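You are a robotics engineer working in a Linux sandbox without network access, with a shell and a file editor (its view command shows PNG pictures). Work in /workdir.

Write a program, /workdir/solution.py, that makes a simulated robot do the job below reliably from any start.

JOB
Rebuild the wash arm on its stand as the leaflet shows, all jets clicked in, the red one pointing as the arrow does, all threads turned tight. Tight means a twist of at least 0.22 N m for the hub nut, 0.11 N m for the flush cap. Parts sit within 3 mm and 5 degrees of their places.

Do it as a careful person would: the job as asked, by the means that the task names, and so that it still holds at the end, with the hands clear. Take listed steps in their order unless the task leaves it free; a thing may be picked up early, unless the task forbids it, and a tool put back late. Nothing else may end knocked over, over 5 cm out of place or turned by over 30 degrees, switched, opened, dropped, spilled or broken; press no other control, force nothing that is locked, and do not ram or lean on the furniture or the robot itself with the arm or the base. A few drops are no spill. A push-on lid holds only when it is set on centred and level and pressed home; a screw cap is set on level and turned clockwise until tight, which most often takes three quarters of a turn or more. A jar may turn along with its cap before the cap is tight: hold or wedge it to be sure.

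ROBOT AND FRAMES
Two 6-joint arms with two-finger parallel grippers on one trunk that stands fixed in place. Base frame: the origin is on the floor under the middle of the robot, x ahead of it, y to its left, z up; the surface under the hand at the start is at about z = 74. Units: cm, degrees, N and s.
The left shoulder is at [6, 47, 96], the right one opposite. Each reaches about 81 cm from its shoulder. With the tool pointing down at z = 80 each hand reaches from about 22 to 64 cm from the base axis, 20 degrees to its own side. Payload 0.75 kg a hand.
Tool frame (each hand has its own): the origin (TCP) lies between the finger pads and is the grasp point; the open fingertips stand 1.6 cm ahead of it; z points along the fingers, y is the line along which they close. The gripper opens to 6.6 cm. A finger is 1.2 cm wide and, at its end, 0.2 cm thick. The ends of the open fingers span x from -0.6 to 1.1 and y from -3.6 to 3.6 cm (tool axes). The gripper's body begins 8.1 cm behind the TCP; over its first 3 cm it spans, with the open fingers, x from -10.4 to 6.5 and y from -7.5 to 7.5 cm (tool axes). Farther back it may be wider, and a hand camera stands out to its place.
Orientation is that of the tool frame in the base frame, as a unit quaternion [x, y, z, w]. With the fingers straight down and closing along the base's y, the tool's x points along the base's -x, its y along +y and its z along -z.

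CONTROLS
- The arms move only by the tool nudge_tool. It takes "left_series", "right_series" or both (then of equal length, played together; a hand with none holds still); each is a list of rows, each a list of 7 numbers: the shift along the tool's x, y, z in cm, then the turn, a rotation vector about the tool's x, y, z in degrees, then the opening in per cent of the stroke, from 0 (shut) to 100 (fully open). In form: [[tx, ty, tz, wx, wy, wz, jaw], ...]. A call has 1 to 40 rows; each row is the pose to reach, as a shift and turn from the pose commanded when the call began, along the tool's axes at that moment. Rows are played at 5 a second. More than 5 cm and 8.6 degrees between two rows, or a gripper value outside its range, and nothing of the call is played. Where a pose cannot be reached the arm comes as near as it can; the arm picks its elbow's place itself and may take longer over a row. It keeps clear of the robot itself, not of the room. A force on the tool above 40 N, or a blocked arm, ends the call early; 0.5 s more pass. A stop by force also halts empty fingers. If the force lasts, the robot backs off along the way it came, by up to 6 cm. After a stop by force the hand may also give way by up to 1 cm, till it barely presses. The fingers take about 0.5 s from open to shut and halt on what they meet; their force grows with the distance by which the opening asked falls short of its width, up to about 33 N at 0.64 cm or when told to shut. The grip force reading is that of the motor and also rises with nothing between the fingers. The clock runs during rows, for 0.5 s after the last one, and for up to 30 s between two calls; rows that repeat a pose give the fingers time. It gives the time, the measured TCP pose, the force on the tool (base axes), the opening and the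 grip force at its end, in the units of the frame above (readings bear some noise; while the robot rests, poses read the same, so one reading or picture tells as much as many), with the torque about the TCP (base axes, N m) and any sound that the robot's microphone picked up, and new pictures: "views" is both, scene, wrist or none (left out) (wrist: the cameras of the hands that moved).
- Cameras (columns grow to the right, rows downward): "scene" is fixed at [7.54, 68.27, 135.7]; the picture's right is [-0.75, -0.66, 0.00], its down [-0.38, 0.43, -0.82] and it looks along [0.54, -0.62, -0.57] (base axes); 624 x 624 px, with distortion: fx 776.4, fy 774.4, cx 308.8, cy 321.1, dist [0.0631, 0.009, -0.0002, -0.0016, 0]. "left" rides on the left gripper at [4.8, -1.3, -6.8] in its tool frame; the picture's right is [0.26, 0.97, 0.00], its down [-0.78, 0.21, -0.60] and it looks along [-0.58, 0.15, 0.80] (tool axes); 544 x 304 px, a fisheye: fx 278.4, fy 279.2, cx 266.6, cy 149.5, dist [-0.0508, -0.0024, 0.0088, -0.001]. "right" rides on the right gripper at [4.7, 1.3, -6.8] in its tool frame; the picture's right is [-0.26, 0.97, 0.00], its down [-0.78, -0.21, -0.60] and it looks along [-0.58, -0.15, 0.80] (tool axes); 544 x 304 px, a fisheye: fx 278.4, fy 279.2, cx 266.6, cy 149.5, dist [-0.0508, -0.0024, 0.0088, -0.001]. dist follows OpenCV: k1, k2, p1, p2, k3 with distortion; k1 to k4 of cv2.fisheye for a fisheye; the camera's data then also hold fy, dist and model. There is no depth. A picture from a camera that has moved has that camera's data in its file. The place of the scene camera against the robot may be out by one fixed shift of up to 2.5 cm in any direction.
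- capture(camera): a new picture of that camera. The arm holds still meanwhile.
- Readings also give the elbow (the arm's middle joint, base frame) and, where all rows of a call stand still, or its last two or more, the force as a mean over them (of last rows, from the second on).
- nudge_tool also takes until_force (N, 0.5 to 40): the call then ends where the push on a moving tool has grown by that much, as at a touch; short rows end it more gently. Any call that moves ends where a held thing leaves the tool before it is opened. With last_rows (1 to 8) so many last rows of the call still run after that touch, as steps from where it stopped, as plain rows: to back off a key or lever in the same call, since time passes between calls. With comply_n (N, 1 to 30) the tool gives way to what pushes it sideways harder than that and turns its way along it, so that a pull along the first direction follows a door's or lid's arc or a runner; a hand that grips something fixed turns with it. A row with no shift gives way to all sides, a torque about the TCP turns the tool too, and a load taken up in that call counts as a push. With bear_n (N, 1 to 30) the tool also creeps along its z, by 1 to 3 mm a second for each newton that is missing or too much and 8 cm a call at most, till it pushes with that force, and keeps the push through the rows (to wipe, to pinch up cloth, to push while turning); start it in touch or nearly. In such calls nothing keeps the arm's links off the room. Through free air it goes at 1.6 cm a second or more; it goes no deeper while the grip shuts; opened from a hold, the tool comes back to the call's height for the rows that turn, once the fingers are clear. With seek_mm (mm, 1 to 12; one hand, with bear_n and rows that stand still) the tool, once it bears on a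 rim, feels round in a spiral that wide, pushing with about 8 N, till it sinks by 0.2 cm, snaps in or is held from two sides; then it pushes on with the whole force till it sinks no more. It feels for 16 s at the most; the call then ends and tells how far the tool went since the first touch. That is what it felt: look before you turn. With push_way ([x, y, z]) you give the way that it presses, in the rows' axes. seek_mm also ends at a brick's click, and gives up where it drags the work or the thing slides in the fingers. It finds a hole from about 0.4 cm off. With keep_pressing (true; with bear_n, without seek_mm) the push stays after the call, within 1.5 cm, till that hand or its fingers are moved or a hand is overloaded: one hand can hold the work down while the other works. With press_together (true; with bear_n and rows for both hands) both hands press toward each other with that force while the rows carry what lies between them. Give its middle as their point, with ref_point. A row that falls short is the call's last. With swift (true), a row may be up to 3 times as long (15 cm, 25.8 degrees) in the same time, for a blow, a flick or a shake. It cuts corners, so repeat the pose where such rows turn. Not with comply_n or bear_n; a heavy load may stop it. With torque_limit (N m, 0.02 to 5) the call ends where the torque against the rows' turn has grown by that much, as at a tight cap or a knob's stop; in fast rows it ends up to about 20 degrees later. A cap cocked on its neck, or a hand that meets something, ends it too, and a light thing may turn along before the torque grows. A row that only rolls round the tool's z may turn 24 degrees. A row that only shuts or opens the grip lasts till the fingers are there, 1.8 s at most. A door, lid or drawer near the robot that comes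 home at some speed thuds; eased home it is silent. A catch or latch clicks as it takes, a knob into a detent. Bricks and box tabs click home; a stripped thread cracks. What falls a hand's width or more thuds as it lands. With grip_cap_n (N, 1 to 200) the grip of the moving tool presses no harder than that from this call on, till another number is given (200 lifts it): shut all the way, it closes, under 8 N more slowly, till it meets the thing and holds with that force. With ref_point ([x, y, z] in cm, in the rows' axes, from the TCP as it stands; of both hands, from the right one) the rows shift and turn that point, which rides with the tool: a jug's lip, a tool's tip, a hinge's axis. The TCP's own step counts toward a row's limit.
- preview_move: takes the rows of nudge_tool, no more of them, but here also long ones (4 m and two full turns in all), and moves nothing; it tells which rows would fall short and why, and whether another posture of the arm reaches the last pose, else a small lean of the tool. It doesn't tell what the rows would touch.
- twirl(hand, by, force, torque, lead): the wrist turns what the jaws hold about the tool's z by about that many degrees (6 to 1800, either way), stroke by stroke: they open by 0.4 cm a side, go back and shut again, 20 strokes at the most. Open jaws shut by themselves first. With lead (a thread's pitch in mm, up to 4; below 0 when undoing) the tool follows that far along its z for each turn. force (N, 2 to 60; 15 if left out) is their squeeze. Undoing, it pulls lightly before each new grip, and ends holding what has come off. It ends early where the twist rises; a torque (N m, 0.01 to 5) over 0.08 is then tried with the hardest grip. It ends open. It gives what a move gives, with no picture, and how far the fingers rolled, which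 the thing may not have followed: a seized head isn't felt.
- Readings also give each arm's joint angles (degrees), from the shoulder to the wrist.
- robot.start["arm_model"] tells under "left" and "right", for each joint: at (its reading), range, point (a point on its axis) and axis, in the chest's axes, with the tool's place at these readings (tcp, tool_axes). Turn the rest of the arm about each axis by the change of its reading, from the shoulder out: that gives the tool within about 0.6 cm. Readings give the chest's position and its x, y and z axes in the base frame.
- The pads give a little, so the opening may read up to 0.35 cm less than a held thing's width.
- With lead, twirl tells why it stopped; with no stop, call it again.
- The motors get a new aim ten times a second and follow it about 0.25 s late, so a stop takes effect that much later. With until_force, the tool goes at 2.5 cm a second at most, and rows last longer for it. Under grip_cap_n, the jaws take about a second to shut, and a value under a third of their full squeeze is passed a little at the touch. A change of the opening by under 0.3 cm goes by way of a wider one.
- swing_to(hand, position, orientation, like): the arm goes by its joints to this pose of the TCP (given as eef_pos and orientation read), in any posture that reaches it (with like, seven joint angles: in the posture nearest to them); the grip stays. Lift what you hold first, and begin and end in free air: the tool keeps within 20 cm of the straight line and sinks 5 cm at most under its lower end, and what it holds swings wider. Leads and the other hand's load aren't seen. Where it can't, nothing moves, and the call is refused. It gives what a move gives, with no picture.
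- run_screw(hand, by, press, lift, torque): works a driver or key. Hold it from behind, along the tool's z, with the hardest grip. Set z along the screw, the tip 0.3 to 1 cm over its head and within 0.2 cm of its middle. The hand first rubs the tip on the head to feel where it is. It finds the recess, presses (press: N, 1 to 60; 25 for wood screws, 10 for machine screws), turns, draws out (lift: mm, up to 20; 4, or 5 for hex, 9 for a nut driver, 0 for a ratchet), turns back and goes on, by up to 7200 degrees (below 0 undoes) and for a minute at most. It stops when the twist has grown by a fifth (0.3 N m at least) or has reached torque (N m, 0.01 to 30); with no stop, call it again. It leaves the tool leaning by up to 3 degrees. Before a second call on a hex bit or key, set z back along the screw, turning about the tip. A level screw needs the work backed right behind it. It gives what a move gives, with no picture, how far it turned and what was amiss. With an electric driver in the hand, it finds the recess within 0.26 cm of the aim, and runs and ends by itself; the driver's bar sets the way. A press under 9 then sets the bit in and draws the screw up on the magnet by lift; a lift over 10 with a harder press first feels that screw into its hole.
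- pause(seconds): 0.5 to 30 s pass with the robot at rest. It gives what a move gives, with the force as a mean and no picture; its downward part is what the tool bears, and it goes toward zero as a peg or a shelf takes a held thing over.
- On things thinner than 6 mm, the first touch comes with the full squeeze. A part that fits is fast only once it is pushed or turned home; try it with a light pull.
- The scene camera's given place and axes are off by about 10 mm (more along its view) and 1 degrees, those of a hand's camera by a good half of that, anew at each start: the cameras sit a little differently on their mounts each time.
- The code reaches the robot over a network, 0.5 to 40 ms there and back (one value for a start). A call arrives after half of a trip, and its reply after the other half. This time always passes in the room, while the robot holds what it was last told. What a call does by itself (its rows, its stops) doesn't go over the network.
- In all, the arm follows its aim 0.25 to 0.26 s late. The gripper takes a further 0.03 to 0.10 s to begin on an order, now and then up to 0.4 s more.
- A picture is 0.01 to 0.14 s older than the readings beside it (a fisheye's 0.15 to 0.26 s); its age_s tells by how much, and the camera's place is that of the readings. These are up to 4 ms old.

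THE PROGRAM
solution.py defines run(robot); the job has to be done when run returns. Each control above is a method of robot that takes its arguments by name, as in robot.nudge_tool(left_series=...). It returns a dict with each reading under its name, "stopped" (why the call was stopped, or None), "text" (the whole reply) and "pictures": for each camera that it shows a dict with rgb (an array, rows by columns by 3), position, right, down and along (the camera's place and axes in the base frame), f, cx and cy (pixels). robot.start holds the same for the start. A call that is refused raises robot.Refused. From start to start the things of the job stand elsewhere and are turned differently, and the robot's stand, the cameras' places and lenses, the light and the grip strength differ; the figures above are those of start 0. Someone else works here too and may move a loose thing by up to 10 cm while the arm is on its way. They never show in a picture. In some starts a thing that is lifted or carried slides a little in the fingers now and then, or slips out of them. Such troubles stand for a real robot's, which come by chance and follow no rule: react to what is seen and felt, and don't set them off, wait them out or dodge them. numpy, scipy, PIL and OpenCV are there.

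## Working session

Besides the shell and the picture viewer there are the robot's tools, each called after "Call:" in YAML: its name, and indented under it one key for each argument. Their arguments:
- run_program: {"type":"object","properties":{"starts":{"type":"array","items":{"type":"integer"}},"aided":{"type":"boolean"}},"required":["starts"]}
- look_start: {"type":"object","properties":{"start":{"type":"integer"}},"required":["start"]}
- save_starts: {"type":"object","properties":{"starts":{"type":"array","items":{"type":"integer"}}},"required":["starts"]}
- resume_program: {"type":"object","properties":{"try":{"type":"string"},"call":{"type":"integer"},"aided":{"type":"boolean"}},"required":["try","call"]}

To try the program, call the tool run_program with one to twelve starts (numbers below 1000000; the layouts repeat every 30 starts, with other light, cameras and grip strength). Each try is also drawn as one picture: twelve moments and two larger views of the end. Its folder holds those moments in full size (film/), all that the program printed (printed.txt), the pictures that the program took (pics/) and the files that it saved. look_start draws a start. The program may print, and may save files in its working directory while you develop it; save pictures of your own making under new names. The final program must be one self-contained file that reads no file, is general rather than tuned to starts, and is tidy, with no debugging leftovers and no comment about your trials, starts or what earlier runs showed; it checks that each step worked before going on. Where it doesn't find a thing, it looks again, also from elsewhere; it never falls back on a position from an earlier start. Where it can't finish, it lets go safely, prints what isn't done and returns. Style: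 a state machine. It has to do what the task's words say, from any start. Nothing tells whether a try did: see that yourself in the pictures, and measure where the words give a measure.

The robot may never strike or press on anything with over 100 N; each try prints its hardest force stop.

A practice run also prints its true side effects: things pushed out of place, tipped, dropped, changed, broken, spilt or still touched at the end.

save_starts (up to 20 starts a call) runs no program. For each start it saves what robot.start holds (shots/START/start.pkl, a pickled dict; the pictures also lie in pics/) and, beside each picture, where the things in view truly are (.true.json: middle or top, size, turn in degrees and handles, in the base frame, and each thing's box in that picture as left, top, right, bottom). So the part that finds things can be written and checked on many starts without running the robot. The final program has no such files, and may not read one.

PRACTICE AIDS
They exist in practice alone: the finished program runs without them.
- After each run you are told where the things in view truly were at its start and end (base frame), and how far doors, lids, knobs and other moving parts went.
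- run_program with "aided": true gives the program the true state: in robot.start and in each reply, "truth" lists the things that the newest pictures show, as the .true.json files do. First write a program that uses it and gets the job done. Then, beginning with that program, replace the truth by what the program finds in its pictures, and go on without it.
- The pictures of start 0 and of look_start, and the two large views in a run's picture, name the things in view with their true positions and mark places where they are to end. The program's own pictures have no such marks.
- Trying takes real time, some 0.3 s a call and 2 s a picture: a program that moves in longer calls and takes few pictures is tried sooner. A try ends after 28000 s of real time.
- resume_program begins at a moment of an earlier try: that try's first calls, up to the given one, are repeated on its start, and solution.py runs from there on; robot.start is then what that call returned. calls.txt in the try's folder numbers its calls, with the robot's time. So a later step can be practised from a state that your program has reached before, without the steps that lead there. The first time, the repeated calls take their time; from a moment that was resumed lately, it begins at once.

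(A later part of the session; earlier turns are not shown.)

```bash
cd /workdir && cat src/f_find.py src/g_plan.py
```

```text
# ---------------------------------------------------------------- finding things

COUNTER = np.array([[21.0, -64.0], [83.0, 60.0]])


class Chart:
    """A grid over a part of the counter, on to which pictures are laid as seen from above."""

    def __init__(self, area, cell):
        self.low, self.cell = area[0], cell
        self.size = tuple(int(n) for n in (area[1] - area[0]) / cell)
        self.xy = (np.stack(np.meshgrid(*map(np.arange, self.size)), -1) * cell + self.low).astype(np.float32)

    def lay(self, view, image, height):
        """The image as it lies on a level plane, and how much the view counts in each cell."""
        points = np.dstack([self.xy, np.full(self.xy.shape[:2], height, np.float32)])
        inside = (points - view.eye.p.astype(np.float32)) @ view.eye.R.astype(np.float32)
        pixels = view.lens.pixels(inside)
        steepness = (view.eye.p[2] - height) / np.linalg.norm(inside, axis=2)
        return sample(image, pixels), (within(view.free, pixels) * ramp(steepness, 0.45, 0.8)).astype(np.float32)

    def raised(self, image, view, height, other):
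        """A view's map of one level plane, carried over to another."""
        scale = (view.eye.p[2] - other) / (view.eye.p[2] - height)
        foot = (view.eye.p[:2] - self.low) / self.cell
        return cv2.warpAffine(image, np.c_[np.eye(2) * scale, foot * (1 - scale)], self.size)

    def peaks(self, views, heights, respond, apart, least, count):
        """The places in space where the views agree best that there is what respond looks for."""
        level, sums = float(np.mean(heights)), np.zeros((len(heights), *self.xy.shape[:2], 2), np.float32)
        for view in views:
            response = np.dstack(respond(view, level)).astype(np.float32)
            sums += [self.raised(response, view, level, height) for height in heights]
        scores = sums[..., 0] / (sums[..., 1] + 0.5)
        height = heights[scores.argmax(0)]
        return [np.r_[self.xy[cell], height[cell]] for cell in self.summits(scores.max(0), apart, least)[:count]]

    def summits(self, score, apart, least):
        """The cells where a score is highest, best first."""
        cells = np.argwhere((score == ndimage.maximum_filter(score, int(2 * apart / self.cell))) & (score > least))
        return sorted(map(tuple, cells), key=lambda cell: -score[cell])

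    def grain(self, view, height):
        """The direction of the edges in a view, as a unit vector at twice their angle, and its weight."""
        image, weight = self.lay(view, view.rgb, height)
        image = cv2.GaussianBlur(np.sqrt(image), (0, 0), 0.7)
        gx, gy = cv2.Sobel(image, -1, 1, 0), cv2.Sobel(image, -1, 0, 1)
        scale = weight / ((gx * gx + gy * gy).sum(2) + 6.0)
        return (gx * gx - gy * gy).sum(2) * scale, 2 * (gx * gy).sum(2) * scale, weight

    def stencil(self, reach):
        steps = np.arange(-int(reach / self.cell), int(reach / self.cell) + 1) * self.cell
        return np.meshgrid(steps, steps)

    def rings(self, *radii):
        """Looks for level circles of these radii round one centre."""
        x, y = self.stencil(max(radii) + 0.4)
        r = np.hypot(x, y) + 1e-9
        band = sum(np.exp(-0.5 * ((r - radius) / 0.09) ** 2) / radius for radius in radii)
        stencils = [band / band.sum() * factor for factor in ((x * x - y * y) / r ** 2, 2 * x * y / r ** 2, 1)]

        def respond(view, height):
            a, b, weight = (cv2.filter2D(image, -1, s) for image, s in zip(self.grain(view, height), stencils))
            return a + b, weight
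        return respond

    def patch(self, kind):
        """Looks for a patch of a part's colour."""
        def respond(view, height):
            mask, weight = self.lay(view, view.mask(kind.colour), height)
            near, far = ([cv2.GaussianBlur(image, (0, 0), size / self.cell) for image in (mask * weight, weight)]
                         for size in (0.35 + 0.3 * kind.radius, 1.0 + kind.radius))
            return near[0] - far[0] * near[1] / (far[1] + 0.01), near[1]
        return respond


def around(point, reach):
    return np.clip([point[:2] - reach, point[:2] + reach], *COUNTER)


def overlap(thing, views):
    """How well a part's silhouette covers the patch of its colour, from 0 to 1."""
    both, either = 0.0, 60.0
    for view in views:
        if thing.shows_in(view):
            hulls = [view.pixels(thing.pose.place(hull)) for shape in thing.kind.shapes for hull in shape.hulls]
            scale = view.lens.f[0] / norm(thing.middle - view.eye.p)
            low = np.maximum(np.vstack(hulls).min(0) - scale, 0).astype(int)
            high = (np.vstack(hulls).max(0) + scale).astype(int)
            mask, free = (image[low[1]:high[1], low[0]:high[0]] for image in (view.mask(thing.kind.colour), view.free))
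            shape = np.zeros(mask.shape, np.uint8)
            for hull in hulls:
                fill_hull(shape, hull - low)
            both += (mask * shape * free).sum() * 150 / scale ** 2
            either += (np.maximum(mask * grow(shape, round(0.4 * scale)), shape) * free).sum() * 150 / scale ** 2
    return both / either


def placed(kind, point, local, R, spread=LOOSE):
    """A thing with its own point local at the given point."""
    return Thing(kind, Pose(point - R @ local, R), spread)


def best_of(things, score, count=1):
    for thing in things:
        thing.score = score(thing)
    return sorted(things, key=lambda thing: -thing.score)[:count]


def merit(thing, views, scene):
    """How well a thing's pose explains the pictures; one that sinks into the counter counts less."""
    score = support(thing, views, scene)
    if thing.kind.colour and thing.kind in PARTS:
        score = (score + overlap(thing, views)) / 2
    return score - 0.2 * max(0.0, TABLE - 0.2 - thing.cloud[:, 2].min())


def likeliest(tries, views, scene):
    """The best of some poses of a part, or its standing upright on the counter or a board."""
    best = best_of(tries, lambda thing: merit(thing, views, scene))[0]
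    for level in TABLE + np.array([0, BOARD_TOP]):
        if abs(best.middle[2] - best.kind.middle[2] - level) < 0.35:
            yaw = max(tries, key=lambda thing: thing.score + (thing.axis[2] > 0.9)).pose.yaw
            upright = fit(Thing(best.kind, flat(*best.middle[:2], yaw, level), LEVEL), views, (3, 2, 1.5), scene)
            upright.score = merit(upright, views, scene) + 0.03
            best = max(best, upright, key=lambda thing: thing.score)
    return best


def part_at(kind, middle, views, scene):
    """The pose of a coloured part that explains the pictures best: upright, upside down or lying."""
    spins = [turn(Z * spin) for spin in range(0, 360, 45 if kind is DRIVE_JET else 360)]
    leans = [np.eye(3)] + [turn(X * 180)] * (kind in (JET, DRIVE_JET))
    leans += [turn(axis * (20 if kind is WASHER else 90)) for axis in circle(8)]
    tries = [placed(kind, middle, kind.middle, lean @ spin) for lean in leans for spin in spins]
    tries = best_of(tries, lambda thing: overlap(thing, views) + 0.05 * (thing.axis[2] > 0.99), 7 + len(spins))
    tries = [fit(thing, views, (7, 4, 2.5), scene, by_colour=True) for thing in tries]
    tries = [fit(thing, views, (2.5, 1.5), scene) for thing in best_of(tries, lambda t: overlap(t, views), 5)]
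    return likeliest(tries, views, scene)


def taken(point, scene):
    """Whether a known thing, other than a board, is at this place."""
    return any(thing.kind not in BOARDS and cKDTree(thing.cloud).query(point)[0] < min(0.95, 0.7 * thing.kind.radius)
               or thing.kind in PARTS and norm(thing.middle - point) < thing.kind.radius for thing in scene)


def find_parts(kind, views, area, scene, count):
    chart = Chart(area, 0.2)
    middles = chart.peaks(views, TABLE + np.arange(0.4, 3.7, 0.4), chart.patch(kind), 1.1 * kind.radius, 0.2, 12)
    return [part_at(kind, middle, views, scene) for middle in [m for m in middles if not taken(m, scene)][:count + 2]]


def find_bushes(views, area, scene):
    """Finds the bush by the circles of its top end and of its flange."""
    chart, tries = Chart(area, 0.12), []
    for radii, z in (((0.48, 0.78), BUSH.height), ((1.58,), 0.82)):
        for point in chart.peaks(views, TABLE + z + np.array([0, 0.35, 0.7]), chart.rings(*radii), 1.5, 0.2, 14):
            if not taken(point, scene):
                leans = [np.eye(3)] + [turn(22 * axis) for axis in circle(8)]
                tries += best_of([placed(BUSH, point, Z * z, R) for R in leans], lambda t: support(t, views, scene), 2)
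    tries = best_of(tries, lambda thing: thing.score, 6)
    return [likeliest([fit(thing, views, (5, 3, 2, 1.5), scene)], views, scene) for thing in tries]


def find_wash_arms(views, area, scene):
    chart, found = Chart(area, 0.15), []
    for hub in chart.peaks(views, TABLE + np.arange(2.8, 5.7, 0.4), chart.rings(0.83, 2.17), 2.0, 0.15, 4):
        poses = [placed(WASH_ARM, hub, Z * HUB_TOP, turn(Z * yaw) @ turn(Y * pitch)).pose
                 for yaw in np.arange(0, 360, 1.5) for pitch in (-6, -3, 0, 3, 6)]
        arrows = np.array([pose.place(ARROW) for pose in poses])[:, None] + np.r_[circle(6) * 0.25, [0 * Z]]
        redness = sum(sample(view.mask("red"), view.pixels(arrows)) * view.sees(arrows) for view in views).mean(1)
        if redness.max() > 0.15:
            pose = poses[redness.argmax()]
            found += [fit(placed(WASH_ARM, hub, Z * HUB_TOP, pose.R @ turn(X * roll)), views, (6, 4, 2.5, 1.5), scene)
                      for roll in (-10, 0, 10)]
    return found


def find_slabs(kind, views, area, scene):
    """Finds the stand or a board by the rectangle of its top face."""
    chart, (length, width, top) = Chart(area, 0.3), kind.shapes[0].corners[1]
    if kind.colour:
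        laid = [chart.lay(view, view.mask(kind.colour), TABLE + top) for view in views]
        laid = [((2 * mask - 1) * weight, weight) for mask, weight in laid]
    else:
        laid = [chart.grain(view, TABLE + top) for view in views]
    *maps, weight = np.sum(laid, 0)
    maps = [image / (weight + 0.5) for image in maps]
    x, y = chart.stencil(math.hypot(length, width) + 2)
    yaws, scores = np.arange(0, 180, 3.0), []
    for c, s in zip(np.cos(np.radians(yaws)), np.sin(np.radians(yaws))):
        u, v = abs(x * c + y * s) - length, abs(y * c - x * s) - width
        beyond = np.maximum(u, v)
        if kind.colour:
            stencils = [(beyond < 0) * 1.0 - 0.5 * ((beyond > 0) & (beyond < 2))]
        else:
            band = np.exp(-0.5 * (beyond / 0.35) ** 2) * np.sign(u - v)
            stencils = [band * (c * c - s * s), band * 2 * c * s]
        scores.append(sum(cv2.filter2D(image, -1, stencil, borderType=cv2.BORDER_CONSTANT)
                          for image, stencil in zip(maps, stencils)))
    best, yaw = np.max(scores, 0), yaws[np.argmax(scores, 0)]
    return [fit(Thing(kind, flat(*chart.xy[cell], yaw[cell] + half), LEVEL), views, (6, 4, 2.5), scene)
            for cell in chart.summits(best, 4.0, 0.0)[:1 if kind.colour else 6] for half in (0, 180)]


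def find(kind, views, area=COUNTER, scene=(), count=1):
    """Up to count things of a kind that the views show within an area, apart from those of the scene."""
    if kind in PARTS and kind.colour:
        found, least = find_parts(kind, views, area, scene, count), 0.55
    elif kind is BUSH:
        found, least = find_bushes(views, area, scene), 0.48
    else:
        found = find_wash_arms(views, area, scene) if kind is WASH_ARM else find_slabs(kind, views, area, scene)
        found, least = best_of(found, lambda thing: support(thing, views, scene)), 0.4 if kind is WASH_ARM else 0.2
    kept = []
    for thing in sorted(found, key=lambda thing: -thing.score):
        if thing.score > least and (kind not in PARTS or not taken(thing.middle, [*scene, *kept])):
            kept.append(thing)
    return kept[:count]


INVENTORY = {STAND: 1, ARM_BOARD: 1, JET_BOARD: 1, WASH_ARM: 1, NUT: 1, WASHER: 1, CAP: 2, JET: 5, DRIVE_JET: 1, BUSH: 1}


def take_stock(views):
    """Calibrates the arms from the pictures of the survey, and gives the things that they show."""
    for arm in dict.fromkeys(view.arm for view in views):
        calibrate_mount(arm, [view for view in views if view.arm is arm])
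    calibrate_roughly(views)
    slabs = [Thing(Kind(kind.name, kind.colour, kind.shapes[0]), thing.pose, LEVEL)
             for kind in (STAND, ARM_BOARD) for thing in find_slabs(kind, views, COUNTER, ())[:1]]
    calibrate(slabs, views, (20, 14, 10, 7, 5), by_colour=True)
    things = []
    for kind, count in INVENTORY.items():
        things += find(kind, views, COUNTER, things, count)
        if kind is JET_BOARD:
            calibrate(things, views, (5, 3, 2))
    calibrate(things, views, (2.5, 1.5, 1.5))
    return things


# ---------------------------------------------------------------- planning

# A part's place on its carrier: the height of its underside there, and where it first meets its guide.
Seat = namedtuple("Seat", "kind carrier x height entry")
SEATS = [Seat(BUSH, STAND, 0, COLLAR_TOP, SPINDLE_TOP),
         Seat(WASH_ARM, STAND, 0, CRADLE_TOP, SPINDLE_TOP),
         Seat(WASHER, STAND, 0, CRADLE_TOP + HUB_TOP, SPINDLE_TOP),
         Seat(NUT, STAND, 0, CRADLE_TOP + HUB_TOP + WASHER.height, SPINDLE_TOP),
         *[Seat(CAP, WASH_ARM, x, BAR_TOP, STUD_TOP) for x in (-STUD_X, STUD_X)],
         *[Seat(JET, WASH_ARM, x, BAR_TOP - STEM, BAR_TOP) for x in HOLE_X[:-1]],
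         Seat(DRIVE_JET, WASH_ARM, HOLE_X[-1], BAR_TOP - STEM, BAR_TOP)]

# How a thing is gripped: heights on its axis, best first; how far the fingertips pass that point;
# its radius there; and how far the hand may lean from its axis while fitting it.
Grip = namedtuple("Grip", "heights beyond radius lean")
GRIPS = {JET: Grip((1.45, 1.25, 1.7), 0.3, 0.77, 15), DRIVE_JET: Grip((1.45, 1.2, 1.7), 0.3, 0.77, 15),
         CAP: Grip((1.1, 1.5), 0.5, 1.31, 0), NUT: Grip((1.0, 1.4), 0.5, 1.62, 0),
         WASHER: Grip((0.4, 0.5, 0.6), 0.2, 1.52, 20), BUSH: Grip((1.8, 2.2), 0.5, 0.78, 5),
         WASH_ARM: Grip((1.6, 2.2, 2.65), 0.6, 2.17, 35), STAND: Grip((2.3, 2.6), 0.6, 1.96, 0)}
LEANS = np.r_[0:41:5, 42.5, 45, 50, 60, 75, 90, 105, 120, 130, 135, 137.5, 150, 165, 180]
UPRIGHT_REACH = 57.5

# The gripper's body and the camera's housing, as boxes in the tool's frame.
HAND_BOXES = np.array([[(-10.4, -7.5, -20.0), (6.5, 7.5, -8.1)], [(2.5, -3.8, -9.0), (6.4, 3.8, -5.5)],
                       [(2.5, -3.8, -9.0), (7.8, 3.8, -7.2)]])
HAND_CORNERS = np.array([(box[i, 0], box[j, 1], box[k, 2]) for box in HAND_BOXES for i, j, k in np.ndindex(2, 2, 2)])

# lean is the angle between the fingers and the thing's axis; held is the thing's pose in the tool's frame.
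Grasp = namedtuple("Grasp", "arm tool held opening lean cost")


def lean_of(tool):
    return angle_between(tool.R[:, 2], -Z)


def clearance(tool, narrow, wide, points):
    """How far the hand stays from the points and the counter while its jaws are between two openings."""
    tips = np.vstack([finger_corners(wide, sign, FINGER[:, 0]).reshape(-1, 3) for sign in (1, -1)])
    gap = min(tool.place(tips)[:, 2].min() - TABLE + 0.1, tool.place(HAND_CORNERS)[:, 2].min() - TABLE - 0.3)
    points = tool.local(points[abs(points[:, :2] - tool.p[:2]).max(1) < 20])
    if len(points):
        x, y, behind = points[:, 0], abs(points[:, 1]), FINGERTIP - points[:, 2]
        x0, x1, y0, y1 = (np.interp(behind, FINGER[:, 0], FINGER[:, k]) for k in range(1, 5))
        fingers = np.max([x0 - x, x - x1, narrow / 2 + y0 - y, y - wide / 2 - y1, -behind], 0)
        body = min(np.maximum(low - points, points - high).max(1).min() for low, high in HAND_BOXES)
        gap = min(gap, (fingers - 0.04 * np.maximum(behind, 0)).min(), body - 0.4)
    return gap


def clearance_from_above(tool, narrow, wide, points):
    return min(clearance(tool + way_out(tool) * rise, narrow, wide, points) for rise in (0, 1, 2.5, 5))


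def strain(arm, tool, rise):
    """What speaks against working at this pose and up to rise above it; infinite where the arm can't."""
    leeway = min(arm.leeway(tool), arm.leeway(tool + Z * rise) + 1.5)
    if leeway < 3:
        return math.inf
    corners = tool.place(HAND_CORNERS)
    toward_leaflet = (corners[:, 0] - 66 - 0.5 * (corners[:, 2] - TABLE)).max()
    return 0.7 * max(0.0, 10 - leeway) + 3 * max(0.0, toward_leaflet)


def crowding(gap):
    return math.inf if gap < 0.15 else 25 * max(0.0, 0.4 - gap) + 2 * max(0.0, 1.5 - gap)


def cloud_of(things):
    return np.vstack([thing.cloud for thing in things] + [np.zeros((0, 3))])


def grasps(arm, thing, others, leans):
    """The ways in which an arm can grip a thing with the given leans, best first."""
    grip, ideas = GRIPS[thing.kind], []
    for lean in leans:
        for spin in range(0, 360, 10):
            R = thing.pose.R @ turn(Z * spin) @ turn(Y * lean) @ DOWN
            if -R[2, 2] > 0.6 and abs(R[2, 1]) < 0.55:
                for rank, height in enumerate(grip.heights):
                    tool = Pose(thing.pose.place(Z * height) - R @ [PAD_MIDDLE, 0, FINGERTIP - grip.beyond], R)
                    cost = 0.25 * lean_of(tool) + 25 * abs(R[2, 1]) + 4 * rank + strain(arm, tool, 3.5)
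                    if cost == math.inf:
                        break
                    ideas.append((cost, tool, lean, height))
    points, ready = cloud_of(others), []
    own = thing.cloud[np.hypot(*thing.kind.cloud[:, :2].T) > grip.radius + 0.15]
    for cost, tool, lean, height in sorted(ideas, key=lambda idea: idea[0]):
        while ready and ready[0].cost <= cost:
            yield ready.pop(0)
        for play in (0.85, 0.45):
            opening = 2 * (grip.radius + play)
            extra = crowding(clearance_from_above(tool, 2 * grip.radius, opening + 0.2, np.r_[points, own]))
            if extra < math.inf:
                grasp = Grasp(arm, tool, tool.inverse() @ thing.pose, opening, lean, cost + extra + 10 * (0.85 - play))
                ready = sorted(ready + [grasp], key=lambda g: g.cost)
                break
    yield from ready


def set_down(arm, kind, held, poses, others, rise, extra=lambda tool: 0.0):
    """The best tool pose that puts a held thing at one of these poses, with its cost."""
    tools = [pose @ held.inverse() for pose in poses]
    ideas = sorted([(strain(arm, tool, rise) + extra(tool), k) for k, tool in enumerate(tools)])
    best, points, width = (math.inf, None), cloud_of(others), 2 * GRIPS[kind].radius
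    for cost, k in ideas:
        if cost >= best[0]:
            break
        cost += crowding(clearance_from_above(tools[k], width, width + 1.0, points))
        best = min(best, (cost, tools[k]), key=lambda option: option[0])
    return best


def seat_poses(seat, carrier, height):
    """The poses that the leaflet allows a part at this height over its seat."""
    spins = {DRIVE_JET: [0], WASH_ARM: [0, 180]}.get(seat.kind, range(0, 360, 10))
    return [carrier @ flat(seat.x, 0, spin, height) for spin in spins]


def swept(arm, start, goal):
    """Tool poses on the shortest turn between two poses; None where the arm can't follow them."""
    rotation = turn_of(goal.R @ start.R.T)
    steps = 1 + int(max(norm(rotation) / 20, norm(goal.p - start.p) / 8))
    path = [arm.reachable(Pose(start.p + (goal.p - start.p) * t, turn(rotation * t) @ start.R))
            for t in np.arange(steps + 1) / steps]
    jumps = np.diff([backward(arm.side, tool) for tool in path], axis=0)
    return path if min(map(arm.leeway, path)) > 0 and abs(jumps).max() < 70 else None


def fitting(arm, seat, carrier, held, others, start):
    """The best tool pose in which a held part sits on its seat, with its cost."""
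    rise = seat.entry - seat.height + 3.5

    def extra(tool):
        if seat.kind is WASH_ARM and swept(arm, start + Z * 10, tool + Z * 10) is None:
            return math.inf
        return 0.02 * abs(backward(arm.side, tool)[5] - backward(arm.side, start)[5])
    return set_down(arm, seat.kind, held, seat_poses(seat, carrier, seat.height), others, rise, extra)


def plan_fit(arms, thing, seat, carrier, others):
    """A grasp that takes a part straight to its seat, or None."""
    most, best = GRIPS[thing.kind].lean, (math.inf, None)
    place = carrier.place([seat.x, 0, 0])
    for arm in arms:
        for size in LEANS[LEANS <= most]:
            if arm.distance(place) < 60 + 20 * math.sin(math.radians(size)) and size < best[0]:
                for grasp in itertools.islice(grasps(arm, thing, others, {size, -size}), 24):
                    if size + grasp.cost >= best[0]:
                        break
                    cost = size + grasp.cost + fitting(arm, seat, carrier, grasp.held, others, grasp.tool)[0]
                    best = min(best, (cost, grasp), key=lambda option: option[0])
    return best[1]


def free_spots(arms, taken_points, near):
    """Bare places on the counter that one of these arms reaches upright, best first."""
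    grid = np.stack(np.meshgrid(np.arange(25, 60, 1.5), np.arange(-57, 57, 1.5)), -1).reshape(-1, 2)
    gap = cKDTree(taken_points[:, :2]).query(grid)[0]
    reach = np.min([np.linalg.norm(grid - shoulder(arm.side)[:2], axis=1) for arm in arms], 0)
    cost = -np.minimum(gap, 7) + 0.3 * np.maximum(reach - 50, 0) + 0.06 * np.linalg.norm(grid - near[:2], axis=1)
    spots = []
    for k in np.argsort(cost):
        if gap[k] > 3.5 and 32 < reach[k] < UPRIGHT_REACH and all(norm(grid[k] - spot) > 4 for spot in spots):
            spots.append(grid[k])
    return spots


def resting(kind, held, spot, upright):
    """The poses in which a held part can be left at a spot, upright or on its side."""
    if upright:
        return [flat(*spot, yaw) for yaw in range(0, 360, 20)]
    across = np.cross(held.R[:, 2], Y)
    up = held.R.T @ (across * -np.sign(across[2] + 1e-9) / norm(across))
    R = swing(up, Z)
    base = Pose(-(R @ kind.middle) * [1, 1, 0] - Z * (kind.cloud @ R[2]).min(), R)
    return [flat(*spot, yaw) @ base for yaw in range(0, 360, 20)]


def stowing(arm, kind, held, spots, others, upright):
    """The best pose in which to leave a held part at one of the spots, with its cost.

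    A part that is laid on its side gets its top toward the shoulder, so that it can be stood up next.
    """
    lean = angle_between(held.R[:, 2], -Z)
    lean = lean if upright else abs(lean - 90)
    reach, best = 59.5 + 20 * math.sin(math.radians(lean)), (math.inf, None)
    for rank, spot in enumerate([spot for spot in spots if arm.distance(np.r_[spot, 0]) < reach][:8]):
        if rank >= best[0] or lean > 55:
            break
        poses = [pose for pose in resting(kind, held, spot, upright)
                 if upright or abs(wrap(heading(-pose.R[:, 2]) - arm.bearing(pose.p))) < 45]
        cost, tool = set_down(arm, kind, held, poses, others, 3.5)
        if cost + rank < best[0]:
            best = cost + rank, tool @ held
    return best[0] + 0.3 * lean, best[1]


def plan_rest(arms, thing, spots, others, upright):
    """A grasp by which a part can be left at one of the spots, upright or on its side, or None."""
    best = (math.inf, None)
    for arm, size in itertools.product(arms, LEANS[abs(LEANS - (0 if upright else 90)) <= 50]):
        for grasp in itertools.islice(grasps(arm, thing, others, {size, -size}), 3):
            if grasp.cost < best[0]:
                cost = grasp.cost + stowing(arm, thing.kind, grasp.held, spots, others, upright)[0]
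                best = min(best, (cost, grasp), key=lambda option: option[0])
    return best[1]


def viewpoint(arm, point, azimuth, distance, points):
    """A tool pose from which the camera looks at a point from about that side, or None."""
    ray = -camera_mount(arm.side).p
    ideas = []
    for aside, pitch, farther in itertools.product((0, -20, 20, -40, 40), (0, -12, 12, 25), (0, 4, 8)):
        R = downward(azimuth + aside, pitch)
        tool = Pose(point - R @ ray * ((distance + farther) / norm(ray) - 1), R)
        ideas.append((abs(aside) / 4 + abs(pitch) / 3 + farther + strain(arm, tool, 0), tool))
    return next((tool for cost, tool in sorted(ideas, key=lambda idea: idea[0])
                 if cost < math.inf and clearance_from_above(tool, 0, STROKE, points) > 2), None)


def footprint(pose, length, width):
    """Points that cover a rectangle on the counter."""
    x, y = np.meshgrid(*[np.linspace(-half, half, 2 + int(half)) for half in (length, width)])
    return pose.place(np.c_[x.ravel(), y.ravel(), 0 * x.ravel()])


def plan_drag(arms, stand, seats, things):
    """The shift of the stand that brings the seats within reach, and the ground that it needs for that."""
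    shifts = np.array(list(itertools.product(range(-32, 9), range(-20, 21), [0])), float)
    cost = 0.4 * np.linalg.norm(shifts, axis=1)
    for seat in seats:
        places = stand.pose.place([seat.x, 0, 0]) + shifts
        beyond = [np.linalg.norm((places - shoulder(arm.side))[:, :2], axis=1) - UPRIGHT_REACH for arm in arms]
        parts = [thing.middle for thing in things if thing.kind is seat.kind]
        own = beyond[np.argmin([sum(map(arm.distance, parts)) for arm in arms])]
        nearest, give = np.min(beyond, 0), 18 * math.sin(math.radians(GRIPS[seat.kind].lean))
        by_other = np.where(nearest > give / 2, 500 if seat is seats[0] else 100, 500 if seat.kind is WASH_ARM else 8)
        cost += np.where(own < give, 0.7 * np.maximum(own + 1.5, 0), by_other + np.maximum(nearest + 1.5, 0))
    plate, bar = footprint(stand.pose, 11, 4.5), footprint(stand.pose, 16, 1.6)
    cost += 1000 * (plate[:, 0].min() + shifts[:, 0] < COUNTER[0, 0])
    fixed = cKDTree(np.r_[cloud_of([thing for thing in things if thing.kind not in PARTS])[:, :2], [(0, 0)]])
    least_gap = min(1.5, fixed.query(plate[:, :2])[0].min() - 0.2)
    best = (math.inf, None, None)
    for k in np.argsort(cost):
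        if cost[k] >= best[0]:
            break
        total, ground = cost[k], bar + shifts[k]
        if shifts[k].any():
            path = np.vstack([plate + shifts[k] * t for t in np.linspace(0, 1, 2 + int(norm(shifts[k]) / 1.5))])
            gap = fixed.query(path[:, :2], distance_upper_bound=3)[0].min()
            total, ground = total + 3 + (2000 if gap < least_gap else 3 * max(0.0, 2.5 - gap)), np.r_[ground, path]
        best = min(best, (total + 8 * len(in_the_way(things, ground)), shifts[k], ground), key=lambda option: option[0])
    return best[1:]


def in_the_way(things, ground):
    return [thing for thing in things
            if thing.kind in PARTS and np.hypot(*(ground - thing.middle)[:, :2].T).min() < 2.0 + thing.kind.radius]
```

```bash
cd /workdir && cat dev.py off.py tools.py t4.py t8.py solution.py build.py
```

```text
"""dev only: logging wrapper"""
import pickle, contextlib, traceback, time, sys, numpy as np
class Logged:
    def __init__(s, robot):
        s._r=robot; s.start=robot.start; s.Refused=robot.Refused; s.log=[('start',{},robot.start)]; s.last=robot.start; s.n=0
    def __getattr__(s,name):
        f=getattr(s._r,name)
        def g(**k):
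            r=f(**k); s.n+=1; s.log.append((name,k,r)); s.last=r
            return r
        return g
    def dump(s): pickle.dump(s.log,open('log.pkl','wb'))
def wrapped(fn):
    def run(robot):
        R=Logged(robot); t=time.process_time()
        with open('out.txt','w',buffering=1) as f, contextlib.redirect_stdout(f):
            try: fn(R)
            except Exception: traceback.print_exc(file=f)
            print('cpu',round(time.process_time()-t,1),'calls',R.n,'time',R.last.get('time'))
        R.dump()
    return run
"""dev only: offline access to logged runs"""
import pickle, glob, numpy as np, cv2
from tools import save, grid, truth
import main as M
np.set_printoptions(precision=2,suppress=True,linewidth=200)
class Fake:
    def __init__(s,start): s.start=start
def logof(run):
    return pickle.load(open(glob.glob(f'/workdir/runs/{run}')[-1]+'/log.pkl','rb'))
def views(run):
    L=logof(run); R=Fake(L[0][2]); A={s:M.Arm(R,s) for s in M.SIGN}; V=[]
    for name,k,r in L:
        if name=='capture':
            a=A[k['camera']]; v=M.View(a,r['pictures'][a.side]); V.append(v)
        elif 'left_eef_pos' in r:
            for a in A.values(): a.read(r)
    return A,V
def loaded(run,name='rough'):
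    A,V=views(run); C=pickle.load(open(glob.glob(f'/workdir/runs/{run}')[-1]+f'/{name}.pkl','rb'))
    for s,a in A.items(): a.errors,a.expected,a.sureness=C[s]
    for v in V: v.refresh()
    T=[M.Thing(KINDS[k],M.Pose(p,R),M.LEVEL if k in('stand','arm board','jet board') else M.LOOSE) for k,p,R in C.get('things',[])]
    return A,V,T
KINDS={k.name:k for k in (M.JET,M.DRIVE_JET,M.CAP,M.NUT,M.WASHER,M.BUSH,M.WASH_ARM,M.STAND,M.ARM_BOARD,M.JET_BOARD)}
TN={'stand':'service stand'}
def store(run,name,A,T):
    C={s:(a.errors,a.expected,a.sureness) for s,a in A.items()}; C['things']=[(t.kind.name,t.pose.p,t.pose.R) for t in T]
    pickle.dump(C,open(glob.glob(f'/workdir/runs/{run}')[-1]+f'/{name}.pkl','wb'))
def versus(t,n):
    L=[x for x in truth(n) if x['name']==TN.get(t.kind.name,t.kind.name)]
    if not L: return None,None
    x=min(L,key=lambda x:np.linalg.norm(x['centre']-t.middle)); return t.middle-x['centre'],x
def drawn(v,T,s=2,gam=.8):
    im=cv2.resize((255*(v.rgb/255.)**gam).astype(np.uint8),None,fx=s,fy=s,interpolation=cv2.INTER_CUBIC)
    for t in T:
        for e in M.traces(t,[v],T):
            for a,w in zip(e.pixels,e.weights): cv2.circle(im,tuple(np.round(((a+.5)*s-.5)*8).astype(int)),7,(255,0,255) if w==1 else (0,255,255),-1,cv2.LINE_AA,3)
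    return im
def crop(v,T,t,half=40,size=320):
    s=max(2,int(round(size/2/half))); im=drawn(v,T,s); m=v.pixels(t.middle if hasattr(t,'middle') else t); im=cv2.copyMakeBorder(im,*[half*s]*4,cv2.BORDER_CONSTANT); x,y=np.clip(m*s,0,[544*s,304*s]).astype(int)
    return cv2.resize(im[y:y+2*half*s,x:x+2*half*s],(size,size))
SURVEYS=[r.split('/')[-1] for r in sorted(glob.glob('/workdir/runs/01[67]_*'))]
def lay(r): return int(r.split('start')[1])%30
def pool(job,items):
    from multiprocessing import Pool
    cv2.setNumThreads(0)
    with Pool(2) as p:
        for o in p.imap(job,items): print(o,flush=True)
import pickle, json, numpy as np, cv2
from PIL import Image
def start(n): return pickle.load(open(f'/workdir/shots/{n}/start.pkl','rb'))
def truth(n):
    out={}
    L=[]
    for c in ('scene','left','right'):
        for t in json.load(open(f'/workdir/shots/{n}/pics/000_{c}.true.json'))['things']:
            k=(t['name'],tuple(t['centre']))
            if k not in out: out[k]=t
    return list(out.values())
def save(name,img,s=1,interp=cv2.INTER_CUBIC):
    if s!=1: img=cv2.resize(img,None,fx=s,fy=s,interpolation=interp)
    Image.fromarray(img).save('/workdir/v/'+name+'.png')
def grid(ims,nc):
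    h=max(i.shape[0] for i in ims); w=max(i.shape[1] for i in ims)
    nr=(len(ims)+nc-1)//nc
    G=np.zeros((nr*h,nc*w,3),np.uint8)
    for k,i in enumerate(ims):
        G[k//nc*h:k//nc*h+i.shape[0],k%nc*w:k%nc*w+i.shape[1]]=i
    return G
K=(278.4,279.2,266.6,149.5); DK=(-0.0508,-0.0024,0.0088,-0.001)
def proj(X):
    X=np.asarray(X,float); r=np.hypot(X[...,0],X[...,1])+1e-12; t=np.arctan2(r,X[...,2]); t2=t*t
    s=t*(1+t2*(DK[0]+t2*(DK[1]+t2*(DK[2]+t2*DK[3]))))/r
    return np.stack([K[0]*s*X[...,0]+K[2],K[1]*s*X[...,1]+K[3]],-1)
def unproj(u):
    u=np.asarray(u,float); x=(u[...,0]-K[2])/K[0]; y=(u[...,1]-K[3])/K[1]; d=np.hypot(x,y)+1e-12; t=d.copy()
    for _ in range(8):
        t2=t*t; t=d/(1+t2*(DK[0]+t2*(DK[1]+t2*(DK[2]+t2*DK[3]))))
    s=np.sin(t)/d
    return np.stack([x*s,y*s,np.cos(t)],-1)
def campose(p): return np.array(p['position']),np.array([p['right'],p['down'],p['along']]).T
from off import *
import time,sys
def job(r):
    A,V=views(r); n=lay(r); t=time.time(); T=M.take_stock(V); store(r,'fine',A,T); out='%d %.0fs n=%d'%(n,time.time()-t,len(T))
    D=[(t,*versus(t,n)) for t in T]; D=[d for d in D if d[1] is not None and 'board' not in d[0].kind.name]
    P=np.array([d[0].middle for d in D]); E=np.array([d[1] for d in D]); ok=np.linalg.norm(E,axis=1)<2.5
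    J=np.zeros((len(P),2,3)); J[:,0,0]=J[:,1,1]=1; J[:,0,2]=-P[:,1]; J[:,1,2]=P[:,0]-50; ok&=np.array([d[0].kind is not M.DRIVE_JET for d in D])
    x=np.linalg.lstsq(J[ok].reshape(-1,3),E[ok,:2].ravel(),rcond=None)[0]; R=E[:,:2]-J@x; out+=' rms %.2f minscore %.2f'%(np.sqrt((R[ok]**2).mean()),min(d[0].score for d in D))
    for (t,d,x),r_ in zip(D,R):
        if np.linalg.norm(r_)>(.3 if t.kind is not M.DRIVE_JET else .7) or abs(t.pose.tilt-x['tilt'])>4: out+=' | %s %.2f %s t%d/%d'%(t.kind.name,t.score,r_.round(1),t.pose.tilt,x['tilt'])
        if t.kind is M.DRIVE_JET and x['tilt']==0: out+=' red yaw %d'%M.wrap(t.pose.yaw-x['yaw'])
    return out
pool(job,SURVEYS)
from off import *
from main import *
import time
from tools import start
def scene(n):
    T=[]; names={v:k for k,v in TN.items()}
    for t in truth(n):
        k=KINDS.get(names.get(t['name'],t['name']))
        if k is None: continue
        c=np.array(t['centre'])
        if k in BOARDS: T.append(Thing(k,flat(*c[:2],t['yaw']+90)))
        elif k is STAND: T.append(Thing(k,flat(*c[:2],t['yaw'])))
        else: T.append(placed(k,c-Z*.05,k.middle,turn(Z*t['yaw'])))
    return T
ims=[]
for n in range(30):
    T=scene(n); A={s:Arm(Fake(start(n)),s) for s in SIGN}; st=[t for t in T if t.kind is STAND][0]
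    tk={k:A['left' if k in (BUSH,WASH_ARM,WASHER,NUT) else 'right'] for k in GRIPS}; tk[None]=list(A.values())
    t0=time.time(); c,sh,g=plan_drag(st,SEATS,[t for t in T if t is not st],tk)
    d=[(A['left'].distance(st.pose.place([x,0,0])+sh),A['right'].distance(st.pose.place([x,0,0])+sh)) for x in (-14.3,-10.5,-7.5,-4.5,0,4.5,7.5,10.5,14.3)]
    print(n,len(T),'%.0f'%c,sh[:2],'clear',sum(cKDTree(g[:,:2]).query(t.middle[:2])[0]<3 for t in T if t.kind in PARTS),'hub %.0f/%.0f'%d[4],' '.join('%.0f%s'%((r,'') if r<61.5 else (l,'L')) for l,r in d),'%.1fs'%(time.time()-t0))
    im=np.full((210,390,3),60,np.uint8); P=lambda p: tuple(np.round([195-p[1]*3,250-p[0]*3]).astype(int))
    for s in SIGN: cv2.circle(im,P(shoulder(s)),int(57.5*3),(120,120,120))
    for p in g: cv2.circle(im,P(p),1,(140,100,0),-1)
    for t in sorted(T,key=lambda t:t.kind not in BOARDS):
        for p in t.cloud[::2]: cv2.circle(im,P(p),1,{'blue':(60,120,255),'navy':(40,40,160),'green':(30,140,60),'red':(255,0,0),'yellow':(255,220,0),'dark':(0,0,0),None:(170,170,170) if t.kind is JET_BOARD else (255,255,255)}[t.kind.colour],-1)
    cv2.putText(im,str(n),(5,200),0,.6,(255,255,255)); ims.append(im[:,30:360])
    cv2.putText(ims[-1].copy(),str(n),(5,200),0,.6,(255,255,255))
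save('a',grid(ims,5))
import sys; sys.path.insert(0,'/workdir')
from main import *
from dev import wrapped
SURVEY=[(43,10,97,-145,-10,-5,6.6),(50,22,92,-90,-15,0,6.6),(56,29,94,-65,-10,-5,6.6),(54,23,93,-60,-5,0,6.6),(30,3,94,-15,-15,0,6.6),(30,32,94,-15,-10,-5,6.6),(56,37,94,25,0,0,6.6),(57,39,95,55,-10,0,6.6),(53,35,94,70,-15,0,6.6),(46,32,94,135,-15,-5,6.6),(44,24,88,10,12,15,2.5),(42,18,86,-50,10,-15,2.5)]
@wrapped
def run(robot):
    A={s:Arm(robot,s) for s in SIGN}
    A['right'].park()
    for s,a in A.items():
        k=SIGN[s]
        for x,y,z,yaw,p,r,w in SURVEY:
            a.go(Pose((x,y*k,z),downward(yaw*k,p,r*k)),opening=w,step=4.0); a.resync(); v=a.look()
            print(s,np.round(a.tool.p,1),np.round(a.q-v.q,2),a.width)
        a.park(); a.grip(6.6)
import glob
open('/workdir/main.py','w').write(''.join(open(f).read() for f in sorted(glob.glob('/workdir/src/*.py'))))
```

```bash
cd /workdir && python3 build.py && export OMP_NUM_THREADS=1 OPENBLAS_NUM_THREADS=1 && (timeout 570 python3 t4.py > t4.out 2>&1; cat t4.out)
```

```text
1 33s n=15 rms 0.05 minscore 0.64 | flush cap 0.76 [ 0.  -0.1] t94/90 red yaw 0
7 34s n=15 rms 0.06 minscore 0.60 red yaw 0
8 33s n=15 rms 0.06 minscore 0.62 red yaw 0
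9 34s n=15 rms 0.05 minscore 0.67 red yaw 1
12 32s n=15 rms 0.04 minscore 0.65 red yaw 0
13 33s n=15 rms 0.05 minscore 0.59
16 32s n=15 rms 0.06 minscore 0.54 red yaw 0
17 32s n=15 rms 0.06 minscore 0.60 | drive jet 0.79 [0.3 0.4] t4/0 red yaw 2
19 31s n=14 rms 0.04 minscore 0.58 red yaw -5
22 32s n=15 rms 0.06 minscore 0.64
23 30s n=15 rms 0.06 minscore 0.66 red yaw 0
28 32s n=15 rms 0.05 minscore 0.63
```

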